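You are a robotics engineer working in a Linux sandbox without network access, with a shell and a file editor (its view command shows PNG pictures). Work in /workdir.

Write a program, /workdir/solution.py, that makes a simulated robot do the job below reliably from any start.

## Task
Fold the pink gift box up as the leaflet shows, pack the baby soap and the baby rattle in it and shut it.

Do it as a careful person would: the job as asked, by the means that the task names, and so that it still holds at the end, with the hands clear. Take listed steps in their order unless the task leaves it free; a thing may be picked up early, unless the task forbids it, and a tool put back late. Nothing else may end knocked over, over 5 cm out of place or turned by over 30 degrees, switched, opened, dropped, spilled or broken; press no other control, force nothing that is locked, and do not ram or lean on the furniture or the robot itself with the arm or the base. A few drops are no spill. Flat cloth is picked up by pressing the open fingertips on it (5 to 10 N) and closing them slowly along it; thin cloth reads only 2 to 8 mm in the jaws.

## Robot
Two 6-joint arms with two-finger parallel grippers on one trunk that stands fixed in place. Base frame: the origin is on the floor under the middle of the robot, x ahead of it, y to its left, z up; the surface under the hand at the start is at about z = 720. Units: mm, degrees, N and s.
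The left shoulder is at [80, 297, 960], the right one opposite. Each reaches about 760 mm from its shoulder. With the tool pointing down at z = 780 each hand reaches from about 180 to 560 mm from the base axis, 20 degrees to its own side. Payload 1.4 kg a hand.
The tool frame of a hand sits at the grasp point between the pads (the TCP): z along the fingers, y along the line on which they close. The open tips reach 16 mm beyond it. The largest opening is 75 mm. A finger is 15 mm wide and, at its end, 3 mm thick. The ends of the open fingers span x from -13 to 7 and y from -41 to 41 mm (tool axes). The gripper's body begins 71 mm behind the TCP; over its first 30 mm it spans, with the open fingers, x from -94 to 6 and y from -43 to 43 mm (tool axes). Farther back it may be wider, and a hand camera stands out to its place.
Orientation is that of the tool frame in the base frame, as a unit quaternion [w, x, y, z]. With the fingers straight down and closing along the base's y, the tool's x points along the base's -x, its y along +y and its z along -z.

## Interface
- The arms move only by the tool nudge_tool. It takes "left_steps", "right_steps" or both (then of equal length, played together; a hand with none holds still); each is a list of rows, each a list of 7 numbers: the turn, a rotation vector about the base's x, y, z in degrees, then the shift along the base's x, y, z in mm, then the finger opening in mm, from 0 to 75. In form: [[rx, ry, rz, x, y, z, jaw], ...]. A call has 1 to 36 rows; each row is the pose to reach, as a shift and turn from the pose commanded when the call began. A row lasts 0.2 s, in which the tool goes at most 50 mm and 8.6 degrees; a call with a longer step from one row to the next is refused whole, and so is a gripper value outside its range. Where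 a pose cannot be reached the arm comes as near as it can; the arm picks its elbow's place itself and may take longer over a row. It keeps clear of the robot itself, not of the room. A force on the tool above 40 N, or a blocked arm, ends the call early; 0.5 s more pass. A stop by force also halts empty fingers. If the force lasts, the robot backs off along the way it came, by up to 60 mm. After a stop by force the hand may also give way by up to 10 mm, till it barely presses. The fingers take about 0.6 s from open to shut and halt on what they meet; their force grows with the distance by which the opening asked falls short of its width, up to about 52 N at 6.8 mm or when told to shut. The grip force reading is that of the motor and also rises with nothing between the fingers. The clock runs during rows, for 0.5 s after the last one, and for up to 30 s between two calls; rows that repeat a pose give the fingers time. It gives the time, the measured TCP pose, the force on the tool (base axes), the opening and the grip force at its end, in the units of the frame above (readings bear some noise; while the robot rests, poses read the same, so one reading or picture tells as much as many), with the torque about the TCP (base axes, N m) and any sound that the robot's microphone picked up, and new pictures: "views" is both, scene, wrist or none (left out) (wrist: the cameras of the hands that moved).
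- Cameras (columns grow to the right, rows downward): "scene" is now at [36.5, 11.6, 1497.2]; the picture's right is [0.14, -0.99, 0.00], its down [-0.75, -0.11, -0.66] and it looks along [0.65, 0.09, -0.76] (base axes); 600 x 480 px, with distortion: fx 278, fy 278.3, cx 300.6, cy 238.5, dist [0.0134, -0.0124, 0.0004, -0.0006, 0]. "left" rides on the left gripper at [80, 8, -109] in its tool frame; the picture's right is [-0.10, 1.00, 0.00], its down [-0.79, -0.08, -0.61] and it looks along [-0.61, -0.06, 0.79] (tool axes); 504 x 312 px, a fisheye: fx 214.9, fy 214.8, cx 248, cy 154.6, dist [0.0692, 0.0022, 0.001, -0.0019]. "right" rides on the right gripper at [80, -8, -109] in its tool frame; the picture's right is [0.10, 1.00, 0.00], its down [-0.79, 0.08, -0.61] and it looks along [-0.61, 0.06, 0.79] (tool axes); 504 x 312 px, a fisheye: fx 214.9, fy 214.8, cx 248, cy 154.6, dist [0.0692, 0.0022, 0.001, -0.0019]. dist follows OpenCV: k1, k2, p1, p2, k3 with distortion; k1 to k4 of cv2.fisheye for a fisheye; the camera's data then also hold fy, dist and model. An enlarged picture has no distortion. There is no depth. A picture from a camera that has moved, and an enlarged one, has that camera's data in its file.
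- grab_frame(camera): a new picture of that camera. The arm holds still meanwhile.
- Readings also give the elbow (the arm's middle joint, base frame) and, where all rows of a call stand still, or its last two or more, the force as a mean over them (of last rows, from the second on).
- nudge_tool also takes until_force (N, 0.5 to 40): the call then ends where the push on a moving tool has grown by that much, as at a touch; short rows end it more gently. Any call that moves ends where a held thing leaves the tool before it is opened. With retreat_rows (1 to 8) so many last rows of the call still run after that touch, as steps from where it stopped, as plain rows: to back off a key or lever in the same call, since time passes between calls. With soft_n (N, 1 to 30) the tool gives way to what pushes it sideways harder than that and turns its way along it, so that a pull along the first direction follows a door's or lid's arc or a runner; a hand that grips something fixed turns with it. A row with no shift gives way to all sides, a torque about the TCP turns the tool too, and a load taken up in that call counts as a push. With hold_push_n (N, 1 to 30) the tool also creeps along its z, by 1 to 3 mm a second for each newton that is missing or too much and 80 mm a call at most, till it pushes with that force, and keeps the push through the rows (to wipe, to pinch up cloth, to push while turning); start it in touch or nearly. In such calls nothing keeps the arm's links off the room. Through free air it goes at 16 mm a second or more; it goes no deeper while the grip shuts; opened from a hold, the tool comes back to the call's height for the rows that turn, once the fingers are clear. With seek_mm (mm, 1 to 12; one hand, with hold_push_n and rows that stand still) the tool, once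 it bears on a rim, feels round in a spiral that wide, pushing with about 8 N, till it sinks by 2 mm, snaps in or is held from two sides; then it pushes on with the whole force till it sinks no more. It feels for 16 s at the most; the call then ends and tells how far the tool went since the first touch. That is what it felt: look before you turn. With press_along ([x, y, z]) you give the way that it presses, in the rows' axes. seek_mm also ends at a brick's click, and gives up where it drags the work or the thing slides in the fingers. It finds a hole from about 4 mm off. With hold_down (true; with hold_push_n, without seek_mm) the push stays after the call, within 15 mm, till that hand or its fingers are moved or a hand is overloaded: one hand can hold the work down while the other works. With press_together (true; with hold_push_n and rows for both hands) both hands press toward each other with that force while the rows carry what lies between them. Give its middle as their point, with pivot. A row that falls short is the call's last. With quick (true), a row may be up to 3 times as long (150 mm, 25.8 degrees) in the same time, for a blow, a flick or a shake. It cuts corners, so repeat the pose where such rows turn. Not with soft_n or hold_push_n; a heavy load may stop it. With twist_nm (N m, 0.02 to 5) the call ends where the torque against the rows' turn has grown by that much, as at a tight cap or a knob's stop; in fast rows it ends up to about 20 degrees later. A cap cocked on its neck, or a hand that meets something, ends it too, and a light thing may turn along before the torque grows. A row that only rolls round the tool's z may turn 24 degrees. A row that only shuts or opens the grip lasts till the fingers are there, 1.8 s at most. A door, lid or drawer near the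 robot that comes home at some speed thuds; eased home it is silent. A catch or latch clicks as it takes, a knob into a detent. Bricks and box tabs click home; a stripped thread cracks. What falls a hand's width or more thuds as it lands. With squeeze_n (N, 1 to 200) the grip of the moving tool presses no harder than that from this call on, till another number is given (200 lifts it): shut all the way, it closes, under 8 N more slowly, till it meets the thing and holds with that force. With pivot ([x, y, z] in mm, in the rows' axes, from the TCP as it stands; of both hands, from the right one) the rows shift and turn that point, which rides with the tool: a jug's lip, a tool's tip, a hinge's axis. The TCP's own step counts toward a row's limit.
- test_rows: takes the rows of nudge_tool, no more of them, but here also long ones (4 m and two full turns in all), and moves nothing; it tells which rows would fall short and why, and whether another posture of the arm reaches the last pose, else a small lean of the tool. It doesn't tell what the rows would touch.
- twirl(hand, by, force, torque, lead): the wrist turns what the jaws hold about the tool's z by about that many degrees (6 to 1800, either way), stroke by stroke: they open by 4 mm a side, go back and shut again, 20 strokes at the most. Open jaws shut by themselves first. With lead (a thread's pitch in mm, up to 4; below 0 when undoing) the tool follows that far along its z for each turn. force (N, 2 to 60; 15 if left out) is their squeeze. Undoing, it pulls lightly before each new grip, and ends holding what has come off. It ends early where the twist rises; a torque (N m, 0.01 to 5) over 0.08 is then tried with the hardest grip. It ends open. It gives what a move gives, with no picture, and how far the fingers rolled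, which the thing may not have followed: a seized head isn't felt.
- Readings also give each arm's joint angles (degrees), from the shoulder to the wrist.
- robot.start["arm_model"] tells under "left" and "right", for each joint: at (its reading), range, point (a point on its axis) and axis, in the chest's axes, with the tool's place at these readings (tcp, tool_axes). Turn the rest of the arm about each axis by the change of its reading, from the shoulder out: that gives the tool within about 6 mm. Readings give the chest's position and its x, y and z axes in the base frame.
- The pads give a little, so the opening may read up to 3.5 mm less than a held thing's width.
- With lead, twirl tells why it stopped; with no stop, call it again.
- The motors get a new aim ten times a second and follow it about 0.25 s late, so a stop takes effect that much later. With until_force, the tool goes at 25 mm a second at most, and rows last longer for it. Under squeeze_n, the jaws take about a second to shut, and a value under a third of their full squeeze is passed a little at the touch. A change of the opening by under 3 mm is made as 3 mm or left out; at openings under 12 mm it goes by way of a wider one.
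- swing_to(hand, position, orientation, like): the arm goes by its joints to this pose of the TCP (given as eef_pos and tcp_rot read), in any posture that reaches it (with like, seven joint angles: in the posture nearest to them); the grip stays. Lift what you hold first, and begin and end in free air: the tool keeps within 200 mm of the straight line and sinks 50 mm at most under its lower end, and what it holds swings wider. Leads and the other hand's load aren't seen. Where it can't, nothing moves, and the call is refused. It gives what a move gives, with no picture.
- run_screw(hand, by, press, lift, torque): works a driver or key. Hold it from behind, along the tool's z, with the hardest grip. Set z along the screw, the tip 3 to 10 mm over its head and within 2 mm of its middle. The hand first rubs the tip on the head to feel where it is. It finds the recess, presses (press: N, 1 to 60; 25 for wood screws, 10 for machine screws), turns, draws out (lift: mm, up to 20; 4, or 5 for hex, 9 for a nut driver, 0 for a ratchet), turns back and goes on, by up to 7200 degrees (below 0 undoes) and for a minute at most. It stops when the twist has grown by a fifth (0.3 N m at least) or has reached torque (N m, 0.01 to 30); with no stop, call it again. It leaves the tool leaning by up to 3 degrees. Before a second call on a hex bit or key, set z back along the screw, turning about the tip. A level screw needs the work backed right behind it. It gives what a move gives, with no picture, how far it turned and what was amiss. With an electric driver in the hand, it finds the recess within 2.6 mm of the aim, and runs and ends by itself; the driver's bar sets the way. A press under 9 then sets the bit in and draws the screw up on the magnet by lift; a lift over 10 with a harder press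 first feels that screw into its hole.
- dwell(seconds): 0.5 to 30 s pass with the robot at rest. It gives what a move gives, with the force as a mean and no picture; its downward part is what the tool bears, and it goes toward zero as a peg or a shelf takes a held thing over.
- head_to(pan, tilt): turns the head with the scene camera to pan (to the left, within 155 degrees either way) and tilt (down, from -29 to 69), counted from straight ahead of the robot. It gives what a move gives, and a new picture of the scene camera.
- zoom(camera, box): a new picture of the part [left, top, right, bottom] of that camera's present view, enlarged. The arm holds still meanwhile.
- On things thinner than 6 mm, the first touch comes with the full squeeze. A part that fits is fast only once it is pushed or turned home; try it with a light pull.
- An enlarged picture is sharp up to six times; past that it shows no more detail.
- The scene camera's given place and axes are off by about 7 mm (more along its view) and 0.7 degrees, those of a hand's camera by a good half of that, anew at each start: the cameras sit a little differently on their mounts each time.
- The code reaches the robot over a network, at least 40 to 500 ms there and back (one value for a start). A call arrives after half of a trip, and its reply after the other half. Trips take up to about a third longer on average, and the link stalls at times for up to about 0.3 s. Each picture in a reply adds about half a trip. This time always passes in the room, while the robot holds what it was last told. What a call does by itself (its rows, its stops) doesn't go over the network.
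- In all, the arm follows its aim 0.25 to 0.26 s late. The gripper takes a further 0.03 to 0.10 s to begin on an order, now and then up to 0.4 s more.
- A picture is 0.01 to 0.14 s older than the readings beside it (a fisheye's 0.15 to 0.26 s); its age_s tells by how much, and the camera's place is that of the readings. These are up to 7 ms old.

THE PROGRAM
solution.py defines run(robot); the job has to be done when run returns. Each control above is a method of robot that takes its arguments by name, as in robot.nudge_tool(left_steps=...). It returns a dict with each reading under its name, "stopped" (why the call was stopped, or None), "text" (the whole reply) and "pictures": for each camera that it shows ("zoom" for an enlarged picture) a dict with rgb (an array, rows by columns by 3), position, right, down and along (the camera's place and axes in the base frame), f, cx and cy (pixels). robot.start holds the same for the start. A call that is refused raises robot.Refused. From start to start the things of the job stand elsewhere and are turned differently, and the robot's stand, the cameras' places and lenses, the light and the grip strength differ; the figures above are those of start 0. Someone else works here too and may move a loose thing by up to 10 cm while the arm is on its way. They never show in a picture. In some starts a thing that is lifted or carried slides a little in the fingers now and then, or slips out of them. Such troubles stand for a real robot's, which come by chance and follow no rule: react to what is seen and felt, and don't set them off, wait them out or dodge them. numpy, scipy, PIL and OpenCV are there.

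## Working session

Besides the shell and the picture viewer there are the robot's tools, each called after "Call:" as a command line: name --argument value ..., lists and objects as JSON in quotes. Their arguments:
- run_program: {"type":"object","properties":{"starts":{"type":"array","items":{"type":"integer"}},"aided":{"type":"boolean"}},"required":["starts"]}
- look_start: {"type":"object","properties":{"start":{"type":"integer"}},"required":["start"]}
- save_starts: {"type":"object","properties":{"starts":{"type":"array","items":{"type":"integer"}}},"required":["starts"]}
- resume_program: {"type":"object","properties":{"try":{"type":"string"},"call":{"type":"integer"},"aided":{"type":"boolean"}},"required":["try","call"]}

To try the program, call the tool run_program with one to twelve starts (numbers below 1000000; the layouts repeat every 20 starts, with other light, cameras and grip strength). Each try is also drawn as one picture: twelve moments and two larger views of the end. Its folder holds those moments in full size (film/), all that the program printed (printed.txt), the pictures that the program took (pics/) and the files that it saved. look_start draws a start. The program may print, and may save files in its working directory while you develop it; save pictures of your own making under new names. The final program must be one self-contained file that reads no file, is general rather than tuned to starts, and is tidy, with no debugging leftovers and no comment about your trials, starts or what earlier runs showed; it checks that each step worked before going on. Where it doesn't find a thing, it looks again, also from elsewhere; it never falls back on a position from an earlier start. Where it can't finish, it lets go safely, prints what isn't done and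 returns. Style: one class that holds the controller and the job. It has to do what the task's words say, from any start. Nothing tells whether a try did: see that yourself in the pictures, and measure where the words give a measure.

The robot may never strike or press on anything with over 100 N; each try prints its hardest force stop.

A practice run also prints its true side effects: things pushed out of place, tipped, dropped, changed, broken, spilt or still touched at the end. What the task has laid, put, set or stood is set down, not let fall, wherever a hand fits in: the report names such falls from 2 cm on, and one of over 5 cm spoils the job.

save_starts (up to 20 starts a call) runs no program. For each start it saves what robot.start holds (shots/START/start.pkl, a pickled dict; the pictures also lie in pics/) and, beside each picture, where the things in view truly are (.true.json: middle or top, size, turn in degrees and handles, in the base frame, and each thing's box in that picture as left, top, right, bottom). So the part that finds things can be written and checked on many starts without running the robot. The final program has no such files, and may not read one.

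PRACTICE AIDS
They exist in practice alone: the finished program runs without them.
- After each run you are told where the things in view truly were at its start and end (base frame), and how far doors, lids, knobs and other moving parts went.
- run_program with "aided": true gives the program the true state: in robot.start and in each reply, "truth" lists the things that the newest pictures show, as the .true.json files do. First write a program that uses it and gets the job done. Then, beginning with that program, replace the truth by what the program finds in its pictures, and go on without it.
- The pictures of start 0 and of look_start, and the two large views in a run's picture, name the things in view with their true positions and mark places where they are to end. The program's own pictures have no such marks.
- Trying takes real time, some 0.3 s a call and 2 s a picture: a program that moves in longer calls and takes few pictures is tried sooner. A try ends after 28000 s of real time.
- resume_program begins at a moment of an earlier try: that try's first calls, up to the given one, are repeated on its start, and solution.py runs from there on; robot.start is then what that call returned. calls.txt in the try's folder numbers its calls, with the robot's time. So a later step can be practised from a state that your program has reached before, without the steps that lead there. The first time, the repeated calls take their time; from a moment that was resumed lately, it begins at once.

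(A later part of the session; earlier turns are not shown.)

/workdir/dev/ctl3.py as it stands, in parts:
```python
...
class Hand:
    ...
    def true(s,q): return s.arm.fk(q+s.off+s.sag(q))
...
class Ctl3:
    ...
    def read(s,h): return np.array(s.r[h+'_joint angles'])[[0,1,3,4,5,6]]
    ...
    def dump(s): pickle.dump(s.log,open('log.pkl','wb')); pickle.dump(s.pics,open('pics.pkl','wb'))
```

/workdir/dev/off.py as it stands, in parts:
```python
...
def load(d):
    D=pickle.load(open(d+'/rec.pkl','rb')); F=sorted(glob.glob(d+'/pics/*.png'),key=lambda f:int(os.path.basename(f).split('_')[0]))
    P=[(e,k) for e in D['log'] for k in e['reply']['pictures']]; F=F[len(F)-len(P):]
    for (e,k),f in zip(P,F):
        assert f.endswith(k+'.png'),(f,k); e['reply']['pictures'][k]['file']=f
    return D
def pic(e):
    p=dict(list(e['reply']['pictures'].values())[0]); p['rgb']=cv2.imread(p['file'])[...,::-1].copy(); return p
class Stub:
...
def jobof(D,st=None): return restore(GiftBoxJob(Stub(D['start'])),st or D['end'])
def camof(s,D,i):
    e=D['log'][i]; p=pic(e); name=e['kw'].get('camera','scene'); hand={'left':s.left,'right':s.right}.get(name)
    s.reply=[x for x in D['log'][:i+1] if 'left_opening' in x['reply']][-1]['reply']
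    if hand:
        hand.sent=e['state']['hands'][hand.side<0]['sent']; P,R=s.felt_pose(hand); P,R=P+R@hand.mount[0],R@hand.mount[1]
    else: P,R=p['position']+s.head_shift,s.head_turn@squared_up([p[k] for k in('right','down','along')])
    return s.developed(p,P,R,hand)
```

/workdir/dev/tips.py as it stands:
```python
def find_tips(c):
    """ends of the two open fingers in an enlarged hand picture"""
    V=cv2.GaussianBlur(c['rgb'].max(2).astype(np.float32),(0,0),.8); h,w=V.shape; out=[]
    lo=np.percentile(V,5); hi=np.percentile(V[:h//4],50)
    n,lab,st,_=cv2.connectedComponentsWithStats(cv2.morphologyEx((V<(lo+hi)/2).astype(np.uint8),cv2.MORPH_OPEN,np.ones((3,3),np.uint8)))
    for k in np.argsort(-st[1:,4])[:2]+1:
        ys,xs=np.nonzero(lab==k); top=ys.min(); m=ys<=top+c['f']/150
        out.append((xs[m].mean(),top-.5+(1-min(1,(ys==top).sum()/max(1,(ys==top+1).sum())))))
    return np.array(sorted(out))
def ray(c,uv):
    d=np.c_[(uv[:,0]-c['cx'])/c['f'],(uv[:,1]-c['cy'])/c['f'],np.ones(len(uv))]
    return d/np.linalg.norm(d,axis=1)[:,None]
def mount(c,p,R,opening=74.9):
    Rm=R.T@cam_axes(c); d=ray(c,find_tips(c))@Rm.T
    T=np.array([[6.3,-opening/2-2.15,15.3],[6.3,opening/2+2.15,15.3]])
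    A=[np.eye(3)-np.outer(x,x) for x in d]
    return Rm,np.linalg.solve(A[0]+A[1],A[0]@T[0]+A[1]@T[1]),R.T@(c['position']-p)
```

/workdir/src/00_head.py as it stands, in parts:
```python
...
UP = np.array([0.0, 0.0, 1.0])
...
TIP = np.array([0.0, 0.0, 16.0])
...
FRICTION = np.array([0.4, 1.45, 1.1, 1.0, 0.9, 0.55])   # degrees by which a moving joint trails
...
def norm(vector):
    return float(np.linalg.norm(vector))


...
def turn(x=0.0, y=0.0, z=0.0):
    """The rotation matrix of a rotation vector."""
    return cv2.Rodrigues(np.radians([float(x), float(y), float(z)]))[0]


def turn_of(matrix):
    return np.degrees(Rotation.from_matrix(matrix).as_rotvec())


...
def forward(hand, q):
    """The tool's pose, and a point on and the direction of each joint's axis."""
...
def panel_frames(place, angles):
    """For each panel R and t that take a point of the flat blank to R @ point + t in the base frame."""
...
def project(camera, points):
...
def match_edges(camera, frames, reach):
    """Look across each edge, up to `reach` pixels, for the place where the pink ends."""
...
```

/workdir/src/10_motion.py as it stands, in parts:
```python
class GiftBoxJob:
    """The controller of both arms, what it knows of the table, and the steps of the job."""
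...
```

```bash
cd /workdir && cat dev/prim7.py dev/prim8.py; for f in e12 e14 e19 e20; do echo "#### $f"; cat dev/$f.py; done
```

```text
class Job8(Job7):
    def raise_lid(s,h,lean=-8):
        f=s.ang['flap']
        def row(b,w,dz=0,F=0):
            lam=max(lean,90-b-f); P,u,n=lidchain(b,0,90-b-lam,122.8,22+dz); w=s.yz(P-n*w/2,lam,w,F=F*lidchain(b,0,0,0)[2],at=0,m=-1); R=w.R@Ry(-18); return w.but((w.R-R)@TIP,R=R)
        s.fly(h,row(0,35,45)); s.go(h,[row(0,35),row(0,2.4),row(0,2.4)],v=12,squeeze_n=25); s.st('gripped',h)
        s.go(h,[row(b,2.4,F=.7+b/90) for b in (10,20,30,40,50,60,70,80,88,88)],v=16,w=6); s.st('lifted',h); s.snap()
        s.r=s.robot.dwell(seconds=4)
        s.go(h,[row(b,2.4) for b in (75,60,44)]+[row(44,35),row(44,35,50)],v=16,w=6); s.st('rest',h)
    def raise_lid(s,h):
        f=s.ang['flap']
        def row(b,w,dz=0,F=0):
            lam=max(-18,90-b-f); P,u,n=lidchain(b,0,90-b-lam,122.8,22+dz); return s.yz(P-n*w/2,lam,w,F=F*lidchain(b,0,0,0)[2],at=0,m=-1)
        s.fly(h,row(0,35,45)); s.go(h,[row(0,35),row(0,2.4),row(0,2.4)],v=12,squeeze_n=25); s.st('gripped',h)
        s.go(h,[row(b,2.4,F=.7+b/90) for b in (10,20,30,40,50,50,50,50)],v=16,w=6); s.st('lifted',h)
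        s.go(h,[row(b,2.4) for b in (35,20)]+[row(20,35),row(20,35,45)],v=16,w=6); s.st('rest',h)
        s.go(h,[s.yz((-290,140),20,5.2,m=-1)],v=20)
    def backstop(s,h):
        w=s.yz((-71,45.5),62,14,at=-1); out=s.Rb@[0,-1,0]
        s.fly(h,w.but(UP*45+out*35)); s.go(h,[w.but(UP*6+out*20)],v=15); s.go(h,[w.but(UP*6),w.but(UP*6),w,w.but(F=-UP*22-out*4)],v=3); s.st('stop',h)
    def lidspan(s,b,l,r,N=0,T=0,at=-1,gap=0,lift=4):
        P,u,n=lidchain(b,l,0,r); lam=min(55,180-b-l-lift); I=P-n*(2+gap)
        return s.yz(I-76.2*np.array([cosd(lam),sind(lam)]),lam,76.2,F=N*n+T*u,at=at,m=-1)
    def shut(s):
        L,R='left','right'; l=s.ang['lid']; f0=s.ang['flap']
        def both(a,b): s.play({L:s.line(L,a,99,99),R:s.line(R,b,99,99)})
        s.fly(R,s.lidspan(54,l,72,gap=45)); s.go(R,[s.lidspan(54,l,72)],v=12)
        s.go(L,[s.H[L].way.but(F=s.Rb@[0,7,-22])])
        s.go(R,[s.lidspan(b,k,72,N) for b,k,N in ((65,5,1),(75,10,1.5),(85,16,2),(90,22,2.4))]); s.st('up',R)
        s.go(R,[s.lidspan(90,k,72+(k-22)*.25,3,T=1) for k in (30,40,50,58)]); s.st('58',R)
        p,Q=s.pose(R); rear=(p+Q@[0,-38.1,16]-s.tb)@s.Rb; r0=(66.7-rear[1])*sind(58)+(rear[2]-54.7)*cosd(58); print('r0',r0)
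        r=81+np.clip(11-r0,-5,15)
        s.go(R,[s.lidspan(90,61,r,3,T=1),s.lidspan(90,63,r,3,T=1,lift=0)]); s.st('63',R)
        pin=lambda l,k:s.lidspan(90,l,87,13+9*k,-4+3*k,.75,lift=0)
        s.go(R,[s.lidspan(90,63,r,8,0,.5,lift=0),pin(63,0)]); s.st('pinned',R); s.snap()
        def tuck(l,f,gap=0):
            P,u,n=lidchain(90,l,f,122.8,32); P=P*[-1,1]; n=n*[-1,1]; c=np.array([cosd(68),sind(68)]); k=l+f-90; psi=min(k+31,92)
            F=.23*np.clip(f-f0,0,.4*f+9)/cosd(psi-k)*np.array([sind(psi),-cosd(psi)])
            return s.yz(P-n*2-2.6*c-gap*np.array([sind(68),-cosd(68)]),68,5.2,F=F,at=0)
        w=s.H[L].way; out=s.Rb@[0,-1,0]
        s.go(L,[w.but(F=s.Rb@[0,4,-12]),w.but(F=Z3),w.but(UP*12+out*45,F=Z3),w.but(UP*55+out*50,F=Z3),tuck(63,f0,20),tuck(63,f0,4)],v=12); s.st('ready',L); s.snap()
        fs=np.linspace(f0,103,13)
        both([tuck(63,f) for f in fs[:7]],[pin(63,k) for k in np.linspace(0,.5,7)]); s.st('half',L)
        both([tuck(63,f) for f in fs[7:]],[pin(63,k) for k in np.linspace(.5,1,7)[1:]]); s.st('bent',L); s.st('',R); s.snap()
        ls=np.linspace(63,72,7)[1:]
        both([tuck(k,104.5) for k in ls],[pin(k,1-(k-63)/25) for k in ls]); s.st('down',L); s.snap()
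        both([tuck(72,100,3).but(F=tuck(72,100).F*k) for k in (.7,.4,.1)]+[tuck(72,100,g).but(UP*g*.4,F=Z3) for g in (12,25,45)],[pin(72,k) for k in (.4,.2,0,0,0,0)]); s.st('in',R); s.snap()
        s.go(R,[pin(k,0).but(at=[0,0,16]) for k in (78,84,90)]); s.st('90',R)
        s.go(R,[s.lidspan(90,92,87,20,0,-.5,lift=0)]); s.st('press',R)
        s.go(R,[s.lidspan(90,90,87,lift=0),s.lidspan(90,90,87,lift=0,gap=70)],v=10); s.st('off',R); s.snap()
class Job9(Job8):
    def tuck(s,l0=60,rho=36,lam=62):
        L,R='left','right'; f0=s.ang['flap']
        def both(a,b): s.play({L:s.line(L,a,99,99),R:s.line(R,b,99,99)})
        p,Q=s.pose(R); rear=(p+Q@[0,-38.1,16]-s.tb)@s.Rb; r0=(66.7-rear[1])*sind(58)+(rear[2]-54.7)*cosd(58); print('r0',r0)
        r=81+np.clip(8-r0,-5,15)
        s.go(R,[s.lidspan(90,l0,r,3,T=1),s.lidspan(90,l0,r,3,T=1,lift=0)]); s.st('63',R)
        pin=lambda l,N,H=0:s.lidspan(90,l,84,N,H-.45*N*0,1-2*(2.2/max(N,3)),lift=0)
        s.go(R,[s.lidspan(90,l0,r,6,0,0,lift=0),pin(l0,9,-2)]); s.st('pinned',R); s.snap()
        def tuck(l,f,gap=0):
            P,u,n=lidchain(90,l,f,122.8,rho); P=P*[-1,1]; n=n*[-1,1]; c=np.array([cosd(lam),sind(lam)]); k=l+f-90; psi=k+np.interp(f,[f0,80,95,104],[5,14,10,0])
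            F=7/rho*np.clip(f-f0,0,.4*f+9)/cosd(psi-k)*np.array([sind(psi),-cosd(psi)])
            return s.yz(P-n*3-np.interp(k-lam,[-8,8],[0,5.2])*c-gap*np.array([sind(lam),-cosd(lam)]),lam,5.2,F=F,at=0)
        w=s.H[L].way; out=s.Rb@[0,-1,0]
        s.go(L,[w.but(F=s.Rb@[0,4,-12]),w.but(F=Z3),w.but(UP*12+out*45,F=Z3),w.but(UP*55+out*50,F=Z3),tuck(l0,f0,20).but(UP*10),tuck(l0,f0).but(UP*4)],v=12); s.st('ready',L); s.snap()
        load=lambda f:(np.interp(f,[80,104],[9,19]),np.interp(f,[80,104],[-2,-1]))
        for a,b in((f0,75),(75,90),(90,104)):
            fs=np.linspace(a,b,6)[1:]
            both([tuck(l0,f) for f in fs],[pin(l0,*load(f)) for f in fs]); s.st(('f',b),L); s.st('',R)
        s.snap()
        for a,b in((l0,66),(66,72)):
            ls=np.linspace(a,b,5)[1:]
            both([tuck(k,104.5) for k in ls],[pin(k,*load(104)) for k in ls]); s.st(('down',b),L); s.st('',R)
        s.snap()
        both([tuck(72,100,3).but(F=tuck(72,100).F*k) for k in (.7,.4,.1)]+[tuck(72,100,g).but(UP*g*.4,F=Z3) for g in (12,25,45)],[pin(74,*load(f)) for f in (98,90,80,80,80,80)]); s.st('in',R); s.snap()
        if s.ang['flap']<92: return
        s.go(R,[pin(k,13).but(at=[0,0,16]) for k in (78,84,90)]); s.st('90',R)
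        s.go(R,[s.lidspan(90,92,87,20,0,-.5,lift=0)]); s.st('press',R)
        s.go(R,[s.lidspan(90,90,87,lift=0),s.lidspan(90,90,87,lift=0,gap=70)],v=10); s.st('off',R); s.snap()
def run(robot):
    s=Job9(robot)
    try: job(s,robot)
    finally: s.dump()
#### e12
def run(robot):
    s=Job5(robot)
    try: job(s,robot)
    finally: s.dump()
def job(s,robot):
    s.keep(robot.head_to(pan=0,tilt=62)); s.fly('right',s.park('right'))
    s.drag('left',(0,0),(375,40),180,Rz(180)@DOWN)
    s.fold('left',(0,-123.2),(0,-1),54.5,-1,['top','inner'],stages=1); s.go('left',[s.H['left'].way.but(UP*70)],v=15)
    for sx,name in ((1,'sideR'),(-1,'sideL')): s.fold('left',(86.5*sx,-45),(sx,0),53.3,sx,[name],end=162,hold=6)
    s.hold('left',(20,-86),Rx(20)@frame([0,-1,0],-UP),j=4,N=18)
    s.fork('right',1,1,-1); s.fork('right',-1,1,1); s.unhold('left'); s.fly('left',s.park('left'))
    s.hold('right',(0,200),frame([0,-1,0],-UP))
    s.fork('left',1,-1,-1); s.fork('left',-1,-1,1); s.unhold('right'); s.fly('right',s.park('right')); s.fly('left',s.park('left')); s.snap(); s.st('ears')
    s.hold('right',(11,22),Rz(14)@frame([-1,0,0],-UP)@Ry(28),j=4,N=20); s.st('holder','right')
    s.push_over('left'); s.roll_over('left'); s.unhold('right'); s.fly('right',s.park('right')); s.fly('left',s.park('left')); s.snap(); s.st('end')
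#### e14
def run(robot):
    s=Job6(robot)
    try: job(s,robot)
    finally: s.dump()
def job(s,robot):
    resume(s); h='left'; s.st('start',h)
    def two(I,zo,F,dj=0):
        d=np.array(I)-(-68.2,zo); return s.yz((-68.2,zo),np.degrees(np.arctan2(d[1],d[0])),np.linalg.norm(d),F=F,dj=dj,at=0)
    s.go(h,[two((-27,43),34,(3,-5)),two((-30,26),26,(3,-6))]); s.st('135',h)
    s.go(h,[two((-34,20),20,(3,-3))]*2); s.st('150',h)
    s.go(h,[two((-45,20),20,(2,0))]*2); s.st('160',h)
    for P,F in ((12,16),(16,24),(20,30)):
        s.go(h,[two((-58,22),22,(1,0),-9)]*5,squeeze_n=P); s.st(('180',P),h)
        s.go(h,[two((-58,18),18,(1,-F*.6),-9)]*2); s.st('down',h)
        s.go(h,[two((-58,14),14,(1,-F),-9)]*2); s.st('down',h)
        s.go(h,[two((-58,12),12,(1,0),-9)]*2); s.st('unload',h)
        s.go(h,[two((-53,10),10,(0,0),4)]*2); s.st('open',h)
        s.go(h,[two((-53,22),22,(0,0),4)]*2); s.st('up',h)
    s.go(h,[two((-53,10),10,(0,0),4).but(UP*80)],v=15); s.st('away',h)
#### e19
def run(robot):
    s=Job8(robot)
    try: job(s,robot)
    finally: s.dump()
def job(s,robot):
    def rest(tag): s.fly('right',s.park('right')); s.fly('left',s.park('left')); s.snap(); s.st(tag)
    resume(s); s.st('start'); s.go('right',[s.H['right'].way.but(UP*60)],v=15)
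    s.fold('right',(0,242.6),(0,1),43.6,1,['flap'],stages=1,on=107,hold=7); s.go('right',[s.H['right'].way.but(UP*70)],v=15); rest('flap')
    s.clamp('left'); s.raise_lid('right'); s.raise_back('right'); s.unclamp('left'); rest('open')
    s.backstop('left'); s.shut(); rest('end')
    for i in range(4): s.r=robot.dwell(seconds=10); s.st('wait')
#### e20
def job(s,robot):
    resume(s); s.snap(); s.st('start')
    w=s.yz((-71,45.5),62,14,at=-1); s.H['left'].way=w.but(F=s.Rb@[0,7,-22]); s.H['right'].way=s.lidspan(90,58,81,3,T=1)
    s.tuck()
    for i in range(4): s.r=robot.dwell(seconds=10); s.st('wait')
    s.snap()
```

```bash
cd /workdir && cat > dev/t16.py <<'EOF'
exec(open('dev/off.py').read())
exec(open('dev/tips.py').read())
# gather: per run, per hand: views (q, dir of lag, camera pose in TRUE frame), tips
DATA=[]
for d in sorted(glob.glob('runs/043*')):
    D=load(d); s=jobof(D); true=D['log'][-1]['true']['place']; 
    about=turn(z=true[2]-s.place[2]); R={'name':d,'true':true,'start':D['start'],'hands':[]}
    for k,h in enumerate(s.hands):
        lags=[e['state']['hands'][k]['lag'] for e in D['log'] if e['call']=='grab_frame' and e['kw']['camera']==h.name and 'survey' in e['where']]
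        V=[dict(q=v.q,p=about@(v.p-[*s.place[:2],0])+[*true[:2],0],R=about@v.R,weight=v.weight,lag=l) for v,l in zip(D['views'][k],lags)]
        T=[]
        for i,e in enumerate(D['log']):
            if e['call']=='zoom' and e['kw']['camera']==h.name:
                c=pic(e); o=[x for x in D['log'][:i+1] if 'left_opening' in x['reply']][-1]['reply'][h.name+'_opening']; T.append(np.r_[ray(c,find_tips(c)).ravel(),o])
        R['hands'].append(dict(views=V,tips=np.array(T)))
        print(d,h.name,len(V),len(lags)); print(np.array(T)*[1000,1000,1000,1000,1000,1000,1])
    DATA.append(R)
pickle.dump(DATA,open('dev/cal2.pkl','wb'))
EOF
python3 dev/t16.py
```

```text
runs/043_start0 left 11 11
[[-242.64  -88.5   966.07  262.94 -126.95  956.42   74.9 ]
 [-242.95  -88.67  965.98  262.52 -126.84  956.55   74.9 ]
 [-242.64  -88.5   966.07  262.94 -126.95  956.42   74.9 ]]
runs/043_start0 right 11 11
[[-240.49 -124.64  962.62  265.18  -81.96  960.71   74.9 ]
 [-240.49 -124.64  962.62  265.2   -82.11  960.69   74.9 ]
 [-240.2  -124.77  962.67  265.54  -82.1   960.6    74.9 ]]
runs/043_start13 left 11 11
[[-233.56 -127.64  963.93  266.1  -168.69  949.07   75.  ]
 [-233.73 -128.86  963.73  283.46 -167.98  944.16   75.  ]
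 [-233.74 -127.63  963.89  265.94 -168.7   949.11   75.  ]]
runs/043_start13 right 11 11
[[-253.09 -159.34  954.23  262.16 -116.2   958.     75.  ]
 [-253.09 -159.34  954.23  261.56 -116.43  958.14   75.  ]
 [-252.94 -159.34  954.27  262.12 -116.2   958.01   75.  ]]
runs/043_start15 left 11 11
[[-274.05  -68.39  959.28  256.42 -110.95  960.18   74.9 ]
 [-211.84 -159.15  964.26  256.34 -110.76  960.22   74.9 ]
 [-274.19  -68.31  959.25  256.46 -110.76  960.19   74.9 ]]
runs/043_start15 right 11 11
[[-243.21 -118.49  962.71  275.05  -75.93  958.43   74.9 ]
 [-242.98 -118.76  962.73  274.63  -76.12  958.53   74.9 ]
 [-243.35 -118.49  962.68  275.05  -75.93  958.43   74.9 ]]
runs/043_start4 left 11 11
[[-271.98  -56.66  960.63  216.6   -98.3   971.3    74.9 ]
 [ 123.45  -98.28  987.47  216.53  -98.09  971.34   74.9 ]
 [-273.8   -58.13  960.03  216.6   -98.3   971.3    74.9 ]]
runs/043_start4 right 11 11
[[-248.59 -140.61  958.35  289.45  -93.25  952.64   74.9 ]
 [-169.82 -151.69  973.73  288.84  -91.99  952.95   74.9 ]
 [-248.81 -140.49  958.31  289.11  -91.92  952.87   74.9 ]]
runs/043_start8 left 11 11
[[-269.81  -78.97  959.67  275.3  -124.91  953.21   75.  ]
 [-269.81  -78.97  959.67  275.39 -125.94  953.05   75.  ]
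 [-269.81  -78.97  959.67  275.81 -125.05  953.04   75.  ]]
runs/043_start8 right 11 11
[[-260.34 -142.97  954.87  229.85 -102.29  967.83   75.  ]
 [-260.39 -144.33  954.66  353.13 -233.39  906.     75.  ]
 [-260.34 -142.97  954.87  243.85 -104.81  964.13   75.  ]]
```

```bash
cd /workdir && cat > dev/t17.py <<'EOF'
exec(open('dev/off.py').read())
DATA=pickle.load(open('dev/cal2.pkl','rb'))
H=[]
for R in DATA:
    s=GiftBoxJob(Stub(R['start']))
    for h,d in zip(s.hands,R['hands']):
        t=d['tips'][0]; H.append((h,d['views'],t[:6].reshape(2,3),t[6]))
def feats(h,q):
    p,R,P,A=forward(h,q)
    # gravity torques (unit masses) : hand, forearm, upper arm
    g=lambda c,n:np.r_[(np.cross(c-P,-UP)*A).sum(1)[:n],np.zeros(6-n)]
    return g(p-R@[44,0,90],6), g((P[2]+P[3])/2,3), g((P[1]+P[2])/2,2)
for h,V,_,_ in H:
    for v in V: v['f']=feats(h,v['q'])
def res(x,mode,show=False):
    G=x[:24]; out=[G[:6]/3,G[6:12]/.5,G[12:15]/1.5,G[15:21]/.3,G[21:23]/3]
    for (h,V,rays,o),own in zip(H,x[24:].reshape(-1,12)):
        seat,tilt=h.given_mount[0]+own[6:9],h.given_mount[1]@turn(*own[9:])
        out.append(own/([2]*6+[3]*3+[.4]*3)); E=[]
        T=np.array([[6.3,-o/2-2.15-G[13],15.3],[6.3,o/2+2.15+G[13],15.3]])+[G[12],0,G[14]]
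        d=(T-seat)@tilt; d/=np.linalg.norm(d,axis=1)[:,None]; out.append(((d-rays)[:,:2]/.002).ravel())
        for v in V:
            f=v['f']
            dq=own[:6]+G[:6]*f[0]/[400,400,400,100,100,100]+G[6:12]*v['lag']/FRICTION*mode[0]+G[15:21]*np.tanh(f[0]/10)*mode[1]+(G[21]*f[1]+G[22]*f[2])/400*mode[2]
            p,R=forward(h,v['q']+dq)[:2]; e=np.r_[p+R@seat-v['p'],turn_of(R@tilt@v['R'].T)]; out.append(v['weight']@e)
            E.append(np.r_[(p+R@TIP)-(v['p']+v['R']@tilt.T@(TIP-seat)),e[3:]])
        if show: print(h.name[0],own,'tip rms',np.sqrt(np.mean(np.square(E),0)),((d-rays)[:,:2]*1000).ravel())
    return np.concatenate(out)
from scipy.sparse import lil_matrix
for mode in ((0,0,0),(1,1,1)):
    x=np.zeros(24+12*len(H)); n=len(res(x,mode)); S=lil_matrix((n,len(x))); S[:,:24]=1; k=23
    for i,(h,V,_,_) in enumerate(H): m=16+6*len(V); S[k:k+m,24+12*i:36+12*i]=1; k+=m
    r=least_squares(res,x,args=(mode,),jac_sparsity=S,loss='soft_l1',f_scale=2,max_nfev=25,tr_options=dict(atol=1e-10,btol=1e-10))
    G=r.x[:24]; print(mode,r.cost,'sag',G[:6],'back',G[6:12],'tip',G[12:15],'sign',G[15:21],G[21:23]); res(r.x,mode,True)
EOF
time python3 dev/t17.py
```

```text
(0, 0, 0) 734.1385502800495 sag [ 0.   -0.12  1.21  0.5  -0.18  0.29] back [0. 0. 0. 0. 0. 0.] tip [-0.68 -0.14  0.41] sign [0. 0. 0. 0. 0. 0.] [0. 0.]
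l [ 0.   -0.43  0.18 -0.84  0.23 -0.23  5.19  0.06 -2.63 -0.39 -0.18 -0.37] tip rms [0.96 1.31 0.7  0.17 0.27 0.19] [-0.99  0.07 -0.29  0.39]
r [ 1.43 -0.48  0.42 -1.96  2.28  1.28  5.29 -1.7  -2.25 -0.06  0.06 -0.03] tip rms [1.29 1.13 1.08 0.45 0.54 0.22] [ 0.56 -0.42 -2.   -0.31]
l [ 0.27 -0.47  0.38 -1.78 -0.07 -2.   -0.28 -2.94 -7.51 -0.72  0.01 -0.1 ] tip rms [1.41 1.09 1.03 0.24 0.24 0.25] [-0.61 -0.21 -1.17  0.26]
r [-0.12 -1.05  1.67 -3.44 -2.25 -1.41 -0.95 -0.35 -2.74 -0.91 -0.13 -0.24] tip rms [1.88 2.15 1.22 0.38 0.62 0.24] [ 1.93 -0.91 -5.32 -0.17]
l [-0.92  2.54 -4.14  4.5   0.62 -1.96  1.39  2.25  5.63  0.2   0.04 -0.09] tip rms [2.49 4.79 3.07 0.34 0.7  0.28] [-2.33  0.91  1.79  0.33]
r [-0.5   1.56 -2.75  3.03 -0.04 -2.87  2.43 -2.23  2.82  0.15  0.1   0.14] tip rms [2.02 2.23 1.57 0.21 0.22 0.19] [-2.05  0.35  2.04  1.37]
l [-1.13  1.98 -3.66  4.09 -0.19  0.74  9.27  5.44 -5.54  0.38  0.51  0.  ] tip rms [2.92 3.26 2.24 0.37 0.47 0.32] [-3.32  0.27  1.19  0.88]
r [-0.67  0.49 -1.1   0.92 -0.64 -1.25 -3.34 -1.64  5.97  0.17  0.21 -0.06] tip rms [1.39 1.38 1.56 0.3  0.34 0.25] [-1.07 -0.19 -0.26  0.3 ]
l [-0.31 -0.52  0.48 -1.36 -0.74  1.57 -2.29 -0.32  6.09  0.09  0.28  0.01] tip rms [1.78 1.28 0.91 0.17 0.36 0.21] [ 0.6  -1.18 -2.17  0.03]
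r [-0.36 -0.32  0.29 -1.5  -1.63  0.01  3.86  4.11 -8.86  0.17 -0.12 -0.18] tip rms [1.86 0.93 1.07 0.16 0.48 0.23] [ 1.07 -1.22 -1.35 -0.52]
(1, 1, 1) 612.4344507672926 sag [ 0.    1.49  0.71  0.16 -0.55  0.22] back [-0.17 -0.13 -0.05 -0.1   0.01 -0.11] tip [-1.13 -0.02  0.42] sign [ 0.   -0.13 -0.05  0.01  0.16  0.02] [-0.04 -2.01]
l [-0.04 -1.33  0.54 -0.88  0.23 -0.28  5.18 -0.02 -3.02 -0.45 -0.12 -0.39] tip rms [0.85 0.86 0.72 0.15 0.23 0.1 ] [-1.06 -0.2  -0.71  0.36]
r [ 1.35 -1.44  0.84 -2.07  2.27  1.21  5.09 -1.6  -2.49 -0.09  0.01 -0.05] tip rms [1.31 1.44 0.87 0.45 0.45 0.17] [ 0.4  -0.5  -1.8  -0.23]
l [ 0.22 -1.4   0.75 -1.82 -0.08 -2.04 -0.43 -3.07 -7.82 -0.76  0.07 -0.09] tip rms [1.09 0.96 0.95 0.24 0.19 0.19] [-0.8  -0.23 -1.25  0.25]
r [-0.16 -2.05  2.15 -3.55 -2.23 -1.44 -1.2  -0.21 -2.81 -0.96 -0.2  -0.26] tip rms [1.7  2.66 1.26 0.39 0.52 0.17] [ 1.69 -1.06 -4.65 -0.09]
l [-0.95  1.51 -3.68  4.39  0.63 -1.96  1.37  2.26  5.28  0.13  0.04 -0.07] tip rms [2.29 4.35 2.62 0.33 0.73 0.24] [-1.97  0.99  1.76  0.28]
r [-0.54  0.62 -2.41  3.03 -0.05 -2.92  2.29 -2.17  2.57  0.11  0.05  0.14] tip rms [1.86 1.76 1.42 0.18 0.16 0.17] [-2.    0.55  2.29  1.53]
l [-1.09  1.07 -3.28  4.   -0.06  0.77  9.31  5.78 -5.73  0.26  0.44 -0.07] tip rms [2.61 2.83 2.13 0.38 0.43 0.28] [-3.72  0.02  0.77  1.2 ]
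r [-0.72 -0.5  -0.64  0.81 -0.64 -1.31 -3.34 -1.57  5.55  0.1   0.16 -0.06] tip rms [1.15 1.09 1.27 0.3  0.26 0.19] [-0.67 -0.14 -0.46  0.23]
l [-0.33 -1.45  0.86 -1.41 -0.74  1.55 -2.36 -0.37  5.81  0.02  0.31  0.02] tip rms [1.61 1.06 1.15 0.16 0.32 0.09] [ 0.66 -1.12 -2.2   0.  ]
r [-0.36 -1.33  0.76 -1.57 -1.58 -0.02  3.71  4.03 -8.89  0.08 -0.11 -0.17] tip rms [1.53 1.31 0.88 0.14 0.34 0.15] [ 0.74 -1.21 -0.89 -0.55]
real	0m36.232s
user	0m35.699s
sys	0m0.081s
```

```bash
cd /workdir && cat > dev/t18.py <<'EOF'
exec(open('dev/off.py').read())
import json
for d in sorted(glob.glob('runs/043*')):
    D=load(d); S=D['start']; print(d,{k:v for k,v in S.items() if 'chest' in k},[ (t['name'],t['centre'],t.get('size')) for t in S['truth'] if t['name']=='pink gift box'], D['log'][-1]['true']['place'], D['end']['place'])
    for k in('left','right'): print('  ',{a:b for a,b in S['pictures'][k].items() if a in('f','fy','cx','cy','dist')})
for f in sorted(glob.glob('shots/*/start.pkl')):
    S=pickle.load(open(f,'rb')); T=json.load(open(glob.glob(os.path.dirname(f)+'/pics/*scene*.true.json')[0])); T=T if isinstance(T,list) else list(T.values())[0]
    print(f,S['chest position'],[(t['centre'],t.get('size')) for t in T if t['name'] in('pink gift box','baby soap','baby rattle')])
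EOF
python3 dev/t18.py
```

```text
runs/043_start0 {'chest position': [0.1, 0.0, 959.9], 'chest axes': [[1.0, -0.0002, 0.0], [0.0002, 1.0, 0.0], [0.0, 0.0, 1.0]]} [('pink gift box', [429.0, 115.0, 721.0], [173.0, 133.0, 3.0])] [429. 115. 178.] [430.53 114.27 178.58]
   {'f': 214.9, 'cx': 248.0, 'cy': 154.6, 'fy': 214.8, 'dist': array([ 0.07,  0.  ,  0.  , -0.  ])}
   {'f': 214.9, 'cx': 248.0, 'cy': 154.6, 'fy': 214.8, 'dist': array([ 0.07,  0.  ,  0.  , -0.  ])}
runs/043_start13 {'chest position': [-0.1, 0.3, 960.1], 'chest axes': [[1.0, -0.0002, 0.0], [0.0002, 1.0, 0.0], [0.0, 0.0, 1.0]]} [('pink gift box', [467.0, -39.0, 721.0], [173.0, 133.0, 3.0])] [467. -39. 151.] [474.56 -34.04 151.76]
   {'f': 214.9, 'cx': 248.0, 'cy': 154.6, 'fy': 214.8, 'dist': array([ 0.07,  0.  ,  0.  , -0.  ])}
   {'f': 214.9, 'cx': 248.0, 'cy': 154.6, 'fy': 214.8, 'dist': array([ 0.07,  0.  ,  0.  , -0.  ])}
runs/043_start15 {'chest position': [0.1, -0.2, 960.1], 'chest axes': [[1.0, -0.0002, 0.0], [0.0002, 1.0, 0.0], [0.0, 0.0, 1.0]]} [('pink gift box', [365.0, 31.0, 721.0], [173.0, 133.0, 3.0])] [ 365.   31. -155.] [350.52  34.54 206.2 ]
   {'f': 214.9, 'cx': 248.0, 'cy': 154.6, 'fy': 214.8, 'dist': array([ 0.07,  0.  ,  0.  , -0.  ])}
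   {'f': 214.9, 'cx': 248.0, 'cy': 154.6, 'fy': 214.8, 'dist': array([ 0.07,  0.  ,  0.  , -0.  ])}
runs/043_start4 {'chest position': [-0.0, 0.0, 959.9], 'chest axes': [[1.0, 0.0, 0.0], [0.0, 1.0, 0.0], [0.0, 0.0, 1.0]]} [('pink gift box', [277.0, -57.0, 721.0], [173.0, 133.0, 3.0])] [277. -57. 143.] [267.72 -53.59 143.91]
   {'f': 214.9, 'cx': 248.0, 'cy': 154.6, 'fy': 214.8, 'dist': array([ 0.07,  0.  ,  0.  , -0.  ])}
   {'f': 214.9, 'cx': 248.0, 'cy': 154.6, 'fy': 214.8, 'dist': array([ 0.07,  0.  ,  0.  , -0.  ])}
runs/043_start8 {'chest position': [0.1, 0.2, 960.0], 'chest axes': [[1.0, -0.0002, 0.0], [0.0002, 1.0, 0.0], [0.0, 0.0, 1.0]]} [('pink gift box', [301.0, 37.0, 721.0], [173.0, 133.0, 3.0])] [301.  37. 159.] [304.36  37.88 159.27]
   {'f': 214.9, 'cx': 248.0, 'cy': 154.6, 'fy': 214.8, 'dist': array([ 0.07,  0.  ,  0.  , -0.  ])}
   {'f': 214.9, 'cx': 248.0, 'cy': 154.6, 'fy': 214.8, 'dist': array([ 0.07,  0.  ,  0.  , -0.  ])}Traceback (most recent call last):
  File "/workdir/dev/t18.py", line 8, in <module>
    print(f,S['chest position'],[(t['centre'],t.get('size')) for t in T if t['name'] in('pink gift box','baby soap','baby rattle')])
                                                                      ^
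TypeError: 'float' object is not iterable
```

```bash
cd /workdir && cat > dev/t19.py <<'EOF'
exec(open('dev/off.py').read())
# image level: refit lens (f, cx, cy, k1) with all views of a camera
for d in sorted(glob.glob('runs/043*')):
    D=load(d); s=jobof(D); fr=panel_frames(s.place,s.angles)
    for k,h in enumerate(s.hands):
        I=[i for i,e in enumerate(D['log']) if e['call']=='grab_frame' and e['kw']['camera']==h.name and 'survey' in e['where']]
        M=[]
        for i,v in zip(I,D['views'][k]):
            c=camof(s,D,i); c.p,c.R=v.p,v.R; P,n,px,N,ok=match_edges(c,fr,2); M.append((c,P[ok],px[ok],N[ok]))
        def res(x,free):
            o=[]; G=x[:5]*free
            for (c,P,px,N),u in zip(M,x[5:].reshape(-1,6)):
                L=dict(c.lens); L['f']=L['f']*(1+G[0]/100); L['fy']=L['fy']*(1+G[0]/100); L['cx']+=G[1]; L['cy']+=G[2]; L['dist']=L['dist']+[G[3]/100,0,0,0]
                o.append(((project(SimpleNamespace(p=c.p+u[:3],R=turn(*u[3:])@c.R,lens=L),P)-px)*N).sum(1)+G[4])
            return np.concatenate(o+[x[:5]*.01])
        out=[]
        for free in([0,0,0,0,0],[0,0,0,0,1],[1,1,1,1,1]):
            r=least_squares(res,np.zeros(5+6*len(M)),args=(np.array(free),),loss='soft_l1',f_scale=.4,max_nfev=8); out.append((round(np.median(abs(r.fun)),3),r.x[:5]))
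        print(d[5:],h.name[0],*out,r.x[5:].reshape(-1,6).mean(0))
EOF
time python3 dev/t19.py
```

```text
043_start0 l (np.float64(0.212), array([0., 0., 0., 0., 0.])) (np.float64(0.199), array([ 0.  ,  0.  ,  0.  ,  0.  , -0.41])) (np.float64(0.198), array([-0.09, -1.9 , -0.57,  0.15, -0.41])) [ 0.39 -0.95 -0.26 -0.01  0.27 -0.25]
043_start0 r (np.float64(0.173), array([0., 0., 0., 0., 0.])) (np.float64(0.16), array([ 0.  ,  0.  ,  0.  ,  0.  , -0.43])) (np.float64(0.157), array([ 0.24, -1.84,  0.44, -0.05, -0.45])) [ 0.45  0.41  0.   -0.15 -0.07 -0.3 ]
043_start13 l (np.float64(0.197), array([0., 0., 0., 0., 0.])) (np.float64(0.206), array([ 0. ,  0. ,  0. ,  0. , -0.5])) (np.float64(0.2), array([ 0.61, -1.62, -0.42, -0.09, -0.52])) [ 0.26 -0.56  0.86 -0.01  0.29 -0.24]
043_start13 r (np.float64(0.199), array([0., 0., 0., 0., 0.])) (np.float64(0.174), array([ 0.  ,  0.  ,  0.  ,  0.  , -0.38])) (np.float64(0.177), array([ 0.52,  0.14,  0.78, -0.07, -0.4 ])) [-0.16 -0.21  0.61  0.07 -0.07 -0.02]
043_start15 l (np.float64(0.261), array([0., 0., 0., 0., 0.])) (np.float64(0.217), array([ 0.  ,  0.  ,  0.  ,  0.  , -0.38])) (np.float64(0.211), array([-0.03, -1.81,  1.09, -0.2 , -0.38])) [ 0.68 -1.12 -0.31 -0.19  0.1  -0.22]
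043_start15 r (np.float64(0.159), array([0., 0., 0., 0., 0.])) (np.float64(0.148), array([ 0. ,  0. ,  0. ,  0. , -0.3])) (np.float64(0.141), array([ 0.67,  0.35,  1.34,  0.07, -0.31])) [ 0.1  -0.19  1.3   0.12  0.01 -0.  ]
043_start4 l (np.float64(0.229), array([0., 0., 0., 0., 0.])) (np.float64(0.218), array([ 0.  ,  0.  ,  0.  ,  0.  , -0.57])) (np.float64(0.212), array([ 0.84, -4.45,  1.48,  0.13, -0.57])) [ 0.07 -0.83  1.   -0.48  0.41 -0.73]
043_start4 r (np.float64(0.187), array([0., 0., 0., 0., 0.])) (np.float64(0.193), array([ 0.  ,  0.  ,  0.  ,  0.  , -0.45])) (np.float64(0.196), array([-0.28, -0.86, -0.92, -0.08, -0.45])) [-0.09  0.25 -1.4  -0.13 -0.   -0.02]
043_start8 l (np.float64(0.209), array([0., 0., 0., 0., 0.])) (np.float64(0.194), array([ 0.  ,  0.  ,  0.  ,  0.  , -0.44])) (np.float64(0.195), array([ 0.63, -5.31, -1.55, -0.02, -0.45])) [-1.43 -0.98  0.77 -0.13  0.47 -0.77]
043_start8 r (np.float64(0.203), array([0., 0., 0., 0., 0.])) (np.float64(0.184), array([ 0.  ,  0.  ,  0.  ,  0.  , -0.42])) (np.float64(0.181), array([ 0.1 , -0.76,  0.79,  0.03, -0.42])) [-0.07  0.4   0.17 -0.05 -0.07 -0.15]
real	0m20.570s
user	0m34.592s
sys	0m0.165s
```

```bash
cd /workdir && cat > dev/t20.py <<'EOF'
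exec(open('dev/off.py').read())
DATA=pickle.load(open('dev/cal2.pkl','rb'))
H=[]
for R in DATA:
    s=GiftBoxJob(Stub(R['start']))
    for h,d in zip(s.hands,R['hands']):
        t=d['tips'][0]; H.append((R['name'][9:],h,d['views'],t[:6].reshape(2,3),t[6]))
def feats(h,q):
    p,R,P,A=forward(h,q)
    return (np.cross(p-R@[44,0,90]-P,-UP)*A).sum(1)
for _,h,V,_,_ in H:
    for v in V: v['f']=feats(h,v['q'])
def res(x,HH,mode,show=False):
    name,h,V,rays,o=HH; own=x[:12]; G=x[12:]
    seat,tilt=h.given_mount[0]+own[6:9],h.given_mount[1]@turn(*own[9:])
    out=[own/([2]*6+[4]*3+[.4]*3),G/3]; E=[]
    T=np.array([[5.5,-o/2-2.15,15.7],[5.5,o/2+2.15,15.7]])
    d=(T-seat)@tilt; d/=np.linalg.norm(d,axis=1)[:,None]; out.append(((d-rays)[:,:2]/.002).ravel())
    qm=np.mean([v['q'] for v in V],0)
    for v in V:
        dq=own[:6]+[0,.5,.8,.5,0,0]*v['f']/[400,400,400,100,100,100]-.1*v['lag']/FRICTION
        if mode=='gain': dq=dq+G*(v['q']-qm)/100
        if mode=='sag': dq=dq+G*v['f']/[400,400,400,100,100,100]
        if mode=='back': dq=dq+G*v['lag']/FRICTION
        p,R=forward(h,v['q']+dq)[:2]
        if mode=='shift': p=p+G[:3]*5
        if mode=='base': Q=turn(*G[3:]); p=Q@(p-h.points[0])+h.points[0]+G[:3]*5; R=Q@R
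        e=np.r_[p+R@seat-v['p'],turn_of(R@tilt@v['R'].T)]; out.append(v['weight']@e)
        E.append(np.r_[(p+R@TIP)-(v['p']+v['R']@tilt.T@(TIP-seat)),e[3:]])
    if show: return np.array(E)
    return np.concatenate(out)
for mode in ('none','shift','base','gain','sag','back'):
    print(mode)
    for HH in H:
        r=least_squares(res,np.zeros(18),args=(HH,mode),loss='soft_l1',f_scale=2,ftol=1e-4); E=res(r.x,HH,mode,True)
        print(' ',HH[0],HH[1].name[0],round(r.cost),r.x[:6],r.x[12:],np.sqrt((E**2).mean(0))[:3])
EOF
time python3 dev/t20.py
```

```text
none
  start0 l 22 [-0.03 -1.03  0.44 -0.83  0.26 -0.2 ] [0. 0. 0. 0. 0. 0.] [0.79 1.   0.65]
  start0 r 66 [ 1.36 -1.12  0.74 -2.02  2.28  1.29] [0. 0. 0. 0. 0. 0.] [1.34 1.33 0.97]
  start13 l 30 [ 0.21 -1.1   0.69 -1.81 -0.07 -2.01] [0. 0. 0. 0. 0. 0.] [1.15 0.95 0.93]
  start13 r 99 [-0.15 -1.73  2.07 -3.54 -2.2  -1.39] [0. 0. 0. 0. 0. 0.] [1.67 2.44 1.13]
  start15 l 173 [-0.94  1.92 -3.83  4.43  0.67 -1.9 ] [0. 0. 0. 0. 0. 0.] [2.47 4.67 3.08]
  start15 r 73 [-0.53  0.95 -2.46  3.   -0.   -2.84] [0. 0. 0. 0. 0. 0.] [1.99 2.08 1.66]
  start4 l 101 [-1.13  1.37 -3.35  4.   -0.11  0.87] [0. 0. 0. 0. 0. 0.] [2.8  3.11 2.3 ]
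  start4 r 38 [-0.72 -0.22 -0.68  0.82 -0.6  -1.27] [0. 0. 0. 0. 0. 0.] [1.21 1.17 1.52]
  start8 l 27 [-0.35 -1.17  0.81 -1.4  -0.73  1.59] [0. 0. 0. 0. 0. 0.] [1.49 1.04 0.97]
  start8 r 30 [-0.41 -1.01  0.7  -1.59 -1.62  0.01] [0. 0. 0. 0. 0. 0.] [1.52 1.04 0.91]
shift
  start0 l 18 [ 0.24 -1.25  0.35 -0.53  0.24  0.08] [ 0.24  0.36 -0.4   0.    0.    0.  ] [0.73 0.92 0.6 ]
  start0 r 34 [ 0.14 -0.95  0.54 -2.12  2.4   0.21] [-1.24  1.43  0.19  0.    0.    0.  ] [0.9  0.75 1.27]
  start13 l 26 [-0.07 -0.68  0.28 -1.81 -0.03 -2.26] [-0.56 -0.22  0.29  0.    0.    0.  ] [0.95 0.82 0.92]
  start13 r 43 [-1.25 -0.46  0.06 -2.99 -2.1  -2.39] [-2.34  0.53  0.41  0.    0.    0.  ] [0.7  1.15 1.32]
  start15 l 33 [ 0.41 -0.81  0.97  2.7   0.58 -0.66] [ 4.04 -0.1  -0.05  0.    0.    0.  ] [0.89 1.03 1.47]
  start15 r 19 [-0.69 -1.09 -0.09  2.73  0.01 -2.97] [ 1.64  1.22 -0.96  0.    0.    0.  ] [0.75 0.56 0.62]
  start4 l 31 [-0.38 -0.24  0.04  2.46 -0.2   1.46] [ 2.86 -0.27  0.21  0.    0.    0.  ] [1.38 0.94 2.22]
  start4 r 24 [-0.33 -0.65  0.56  0.14 -0.64 -0.92] [ 1.14 -0.01  0.32  0.    0.    0.  ] [1.48 1.43 1.47]
  start8 l 23 [-0.34 -0.7   0.18 -1.28 -0.7   1.59] [-0.46  0.27  0.2   0.    0.    0.  ] [1.25 1.02 1.  ]
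  start8 r 19 [-0.67 -0.3  -0.34 -1.33 -1.58 -0.26] [-0.98 -0.11  0.22  0.    0.    0.  ] [1.04 0.67 1.08]
base
  start0 l 16 [ 0.08 -0.89  0.2  -0.48  0.15  0.08] [ 0.18  0.41 -0.48 -0.07 -0.32 -0.17] [0.71 0.9  0.54]
  start0 r 15 [ 0.08 -0.01  0.15 -1.91  1.87  0.34] [-1.29  1.22 -0.1  -0.18 -1.11  0.17] [0.88 0.56 0.47]
  start13 l 19 [-0.    0.02 -0.13 -1.55 -0.29 -2.18] [-0.64 -0.08 -0.01 -0.02 -0.73  0.  ] [0.94 0.78 0.63]
  start13 r 21 [-0.35  0.01 -0.03 -2.99 -2.79 -2.26] [-2.29  0.35  0.25 -0.51 -0.88 -0.78] [0.54 0.99 0.44]
  start15 l 22 [ 0.16 -0.17  0.71  2.87  0.16 -0.58] [ 4.05  0.1  -0.3   0.12 -0.86 -0.37] [0.76 0.95 0.85]
  start15 r 17 [-0.2  -0.71 -0.21  2.77 -0.09 -2.95] [ 1.63  1.15 -1.04  0.08 -0.34 -0.46] [0.72 0.52 0.58]
  start4 l 30 [-0.1  -0.19  0.02  2.46 -0.37  1.51] [ 2.89 -0.2   0.2   0.19 -0.19  0.22] [1.37 0.88 2.23]
  start4 r 16 [-0.09  0.5  -0.07  0.4  -0.87 -0.88] [ 0.88 -0.14  0.09  0.1  -0.96 -0.2 ] [1.23 1.25 1.4 ]
  start8 l 21 [-0.1  -0.6   0.11 -1.2  -0.9   1.61] [-0.47  0.3   0.08  0.16 -0.25  0.22] [1.21 0.98 1.  ]
  start8 r 16 [-0.2  -0.1  -0.45 -1.22 -1.82 -0.25] [-1.02 -0.1   0.05 -0.19 -0.42 -0.46] [0.99 0.57 0.9 ]
gain
  start0 l 20 [-0.03 -1.01  0.44 -0.86  0.25 -0.2 ] [-0.23 -0.07 -0.15 -0.02 -0.03 -0.12] [0.82 0.96 0.68]
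  start0 r 60 [ 1.37 -1.1   0.82 -2.2   2.26  1.24] [ 0.56 -0.31  0.29  0.9   0.75 -0.02] [1.33 1.31 0.92]
  start13 l 28 [ 0.21 -1.16  0.79 -1.9  -0.08 -2.03] [ 0.39 -0.09 -0.41 -0.2   0.35 -0.01] [1.14 0.95 0.88]
  start13 r 81 [-0.18 -2.02  2.52 -3.95 -2.29 -1.47] [ 0.98  0.2  -0.49  0.6   0.47 -0.3 ] [1.07 1.95 1.01]
  start15 l 123 [-0.87  2.43 -4.35  4.61  0.67 -1.8 ] [-2.88 -1.47  0.92  0.36  0.62 -0.06] [1.15 2.44 2.62]
  start15 r 47 [-0.47  1.23 -2.74  3.04  0.02 -2.8 ] [-1.5  -1.7   0.33  0.15  0.23 -0.11] [1.23 0.99 0.73]
  start4 l 61 [-1.12  1.95 -4.06  4.39 -0.11  0.87] [-2.12 -0.81  0.39 -0.78  0.45 -0.04] [1.64 1.67 2.06]
  start4 r 27 [-0.66  0.05 -0.9   0.82 -0.57 -1.21] [ 0.08 -0.17  0.11 -0.29  1.16 -0.02] [1.15 1.28 1.54]
  start8 l 22 [-0.34 -1.34  0.99 -1.5  -0.71  1.58] [ 0.34 -0.11 -0.64 -0.48 -0.11 -0.22] [1.18 1.04 1.08]
  start8 r 22 [-0.42 -1.28  1.03 -1.77 -1.61 -0.02] [ 0.91 -0.21 -0.67 -0.32  0.01 -0.13] [1.13 0.72 1.06]
sag
  start0 l 21 [-0.02 -1.05  0.02 -0.85  0.27 -0.19] [ 0.    0.03  0.78 -0.13 -0.03 -0.  ] [0.74 1.   0.65]
  start0 r 63 [ 1.38 -0.9   0.12 -2.15  2.31  1.25] [ 0.   -0.2   1.22 -0.44 -0.5   0.03] [1.37 1.43 0.83]
  start13 l 29 [ 0.22 -1.37  0.56 -1.83 -0.07 -2.02] [-0.    0.31  0.26 -0.11 -0.19 -0.  ] [1.13 0.99 0.86]
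  start13 r 89 [-0.15 -2.49  1.37 -3.75 -2.24 -1.47] [ 0.    0.68  1.73 -0.71 -0.17  0.11] [1.27 2.39 1.14]
  start15 l 158 [-0.93  3.64 -4.23  4.24  0.72 -1.87] [-0.   -1.64  0.64  0.08 -1.33 -0.05] [1.86 4.12 2.75]
  start15 r 60 [-0.52  2.71 -3.06  2.9   0.03 -2.76] [ 0.   -1.8   0.98  0.13 -0.39  0.04] [1.76 1.82 0.97]
  start4 l 80 [-1.12  2.67 -3.27  3.95  0.02  0.93] [-0.   -1.14 -0.61  0.92 -0.94  0.  ] [2.08 2.57 2.27]
  start4 r 28 [-0.68  0.41 -0.44  0.76 -0.55 -1.24] [ 0.   -0.37 -0.79  0.2  -0.97  0.08] [1.12 1.24 1.62]
  start8 l 25 [-0.36 -1.82  0.84 -1.4  -0.74  1.57] [-0.    0.64  0.04 -0.05  0.15 -0.  ] [1.34 1.07 1.11]
  start8 r 27 [-0.42 -1.5   0.58 -1.62 -1.65 -0.04] [-0.    0.44  0.43 -0.31  0.23  0.01] [1.25 0.94 0.95]
back
  start0 l 20 [-0.06 -0.99  0.41 -0.83  0.24 -0.2 ] [-0.07  0.    0.04  0.05  0.04 -0.03] [0.82 0.79 0.63]
  start0 r 57 [ 1.41 -1.08  0.83 -2.16  2.28  1.25] [ 0.   -0.15 -0.16 -0.08  0.23  0.03] [1.3  1.29 0.9 ]
  start13 l 27 [ 0.21 -1.07  0.71 -1.86 -0.1  -2.03] [-0.05 -0.03 -0.07 -0.07  0.12 -0.01] [1.04 1.04 0.9 ]
  start13 r 89 [-0.09 -1.76  2.27 -3.74 -2.23 -1.47] [ 0.05 -0.18 -0.31 -0.16  0.2  -0.06] [1.61 2.2  1.18]
  start15 l 150 [-1.03  2.1  -4.19  4.61  0.63 -1.89] [-0.22  0.14  0.61  0.49  0.15 -0.06] [1.88 3.61 3.44]
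  start15 r 57 [-0.58  1.07 -2.72  3.13 -0.08 -2.88] [-0.11 -0.03  0.28  0.21  0.14 -0.01] [1.63 1.47 1.56]
  start4 l 71 [-1.18  1.56 -3.72  4.22 -0.08  0.85] [-0.22  0.05  0.33  0.07  0.16 -0.02] [2.21 2.   1.85]
  start4 r 27 [-0.69 -0.05 -0.84  0.82 -0.67 -1.3 ] [-0.03 -0.08  0.06  0.01  0.22 -0.01] [1.12 1.17 1.3 ]
  start8 l 26 [-0.35 -1.17  0.82 -1.42 -0.73  1.57] [-0.02  0.   -0.04 -0.04  0.03 -0.04] [1.47 1.07 1.04]
  start8 r 30 [-0.38 -1.01  0.75 -1.64 -1.6   0.  ] [-0.   -0.05 -0.07 -0.02  0.03 -0.01] [1.49 1.04 0.91]
real	0m36.868s
user	0m36.686s
sys	0m0.097s
```

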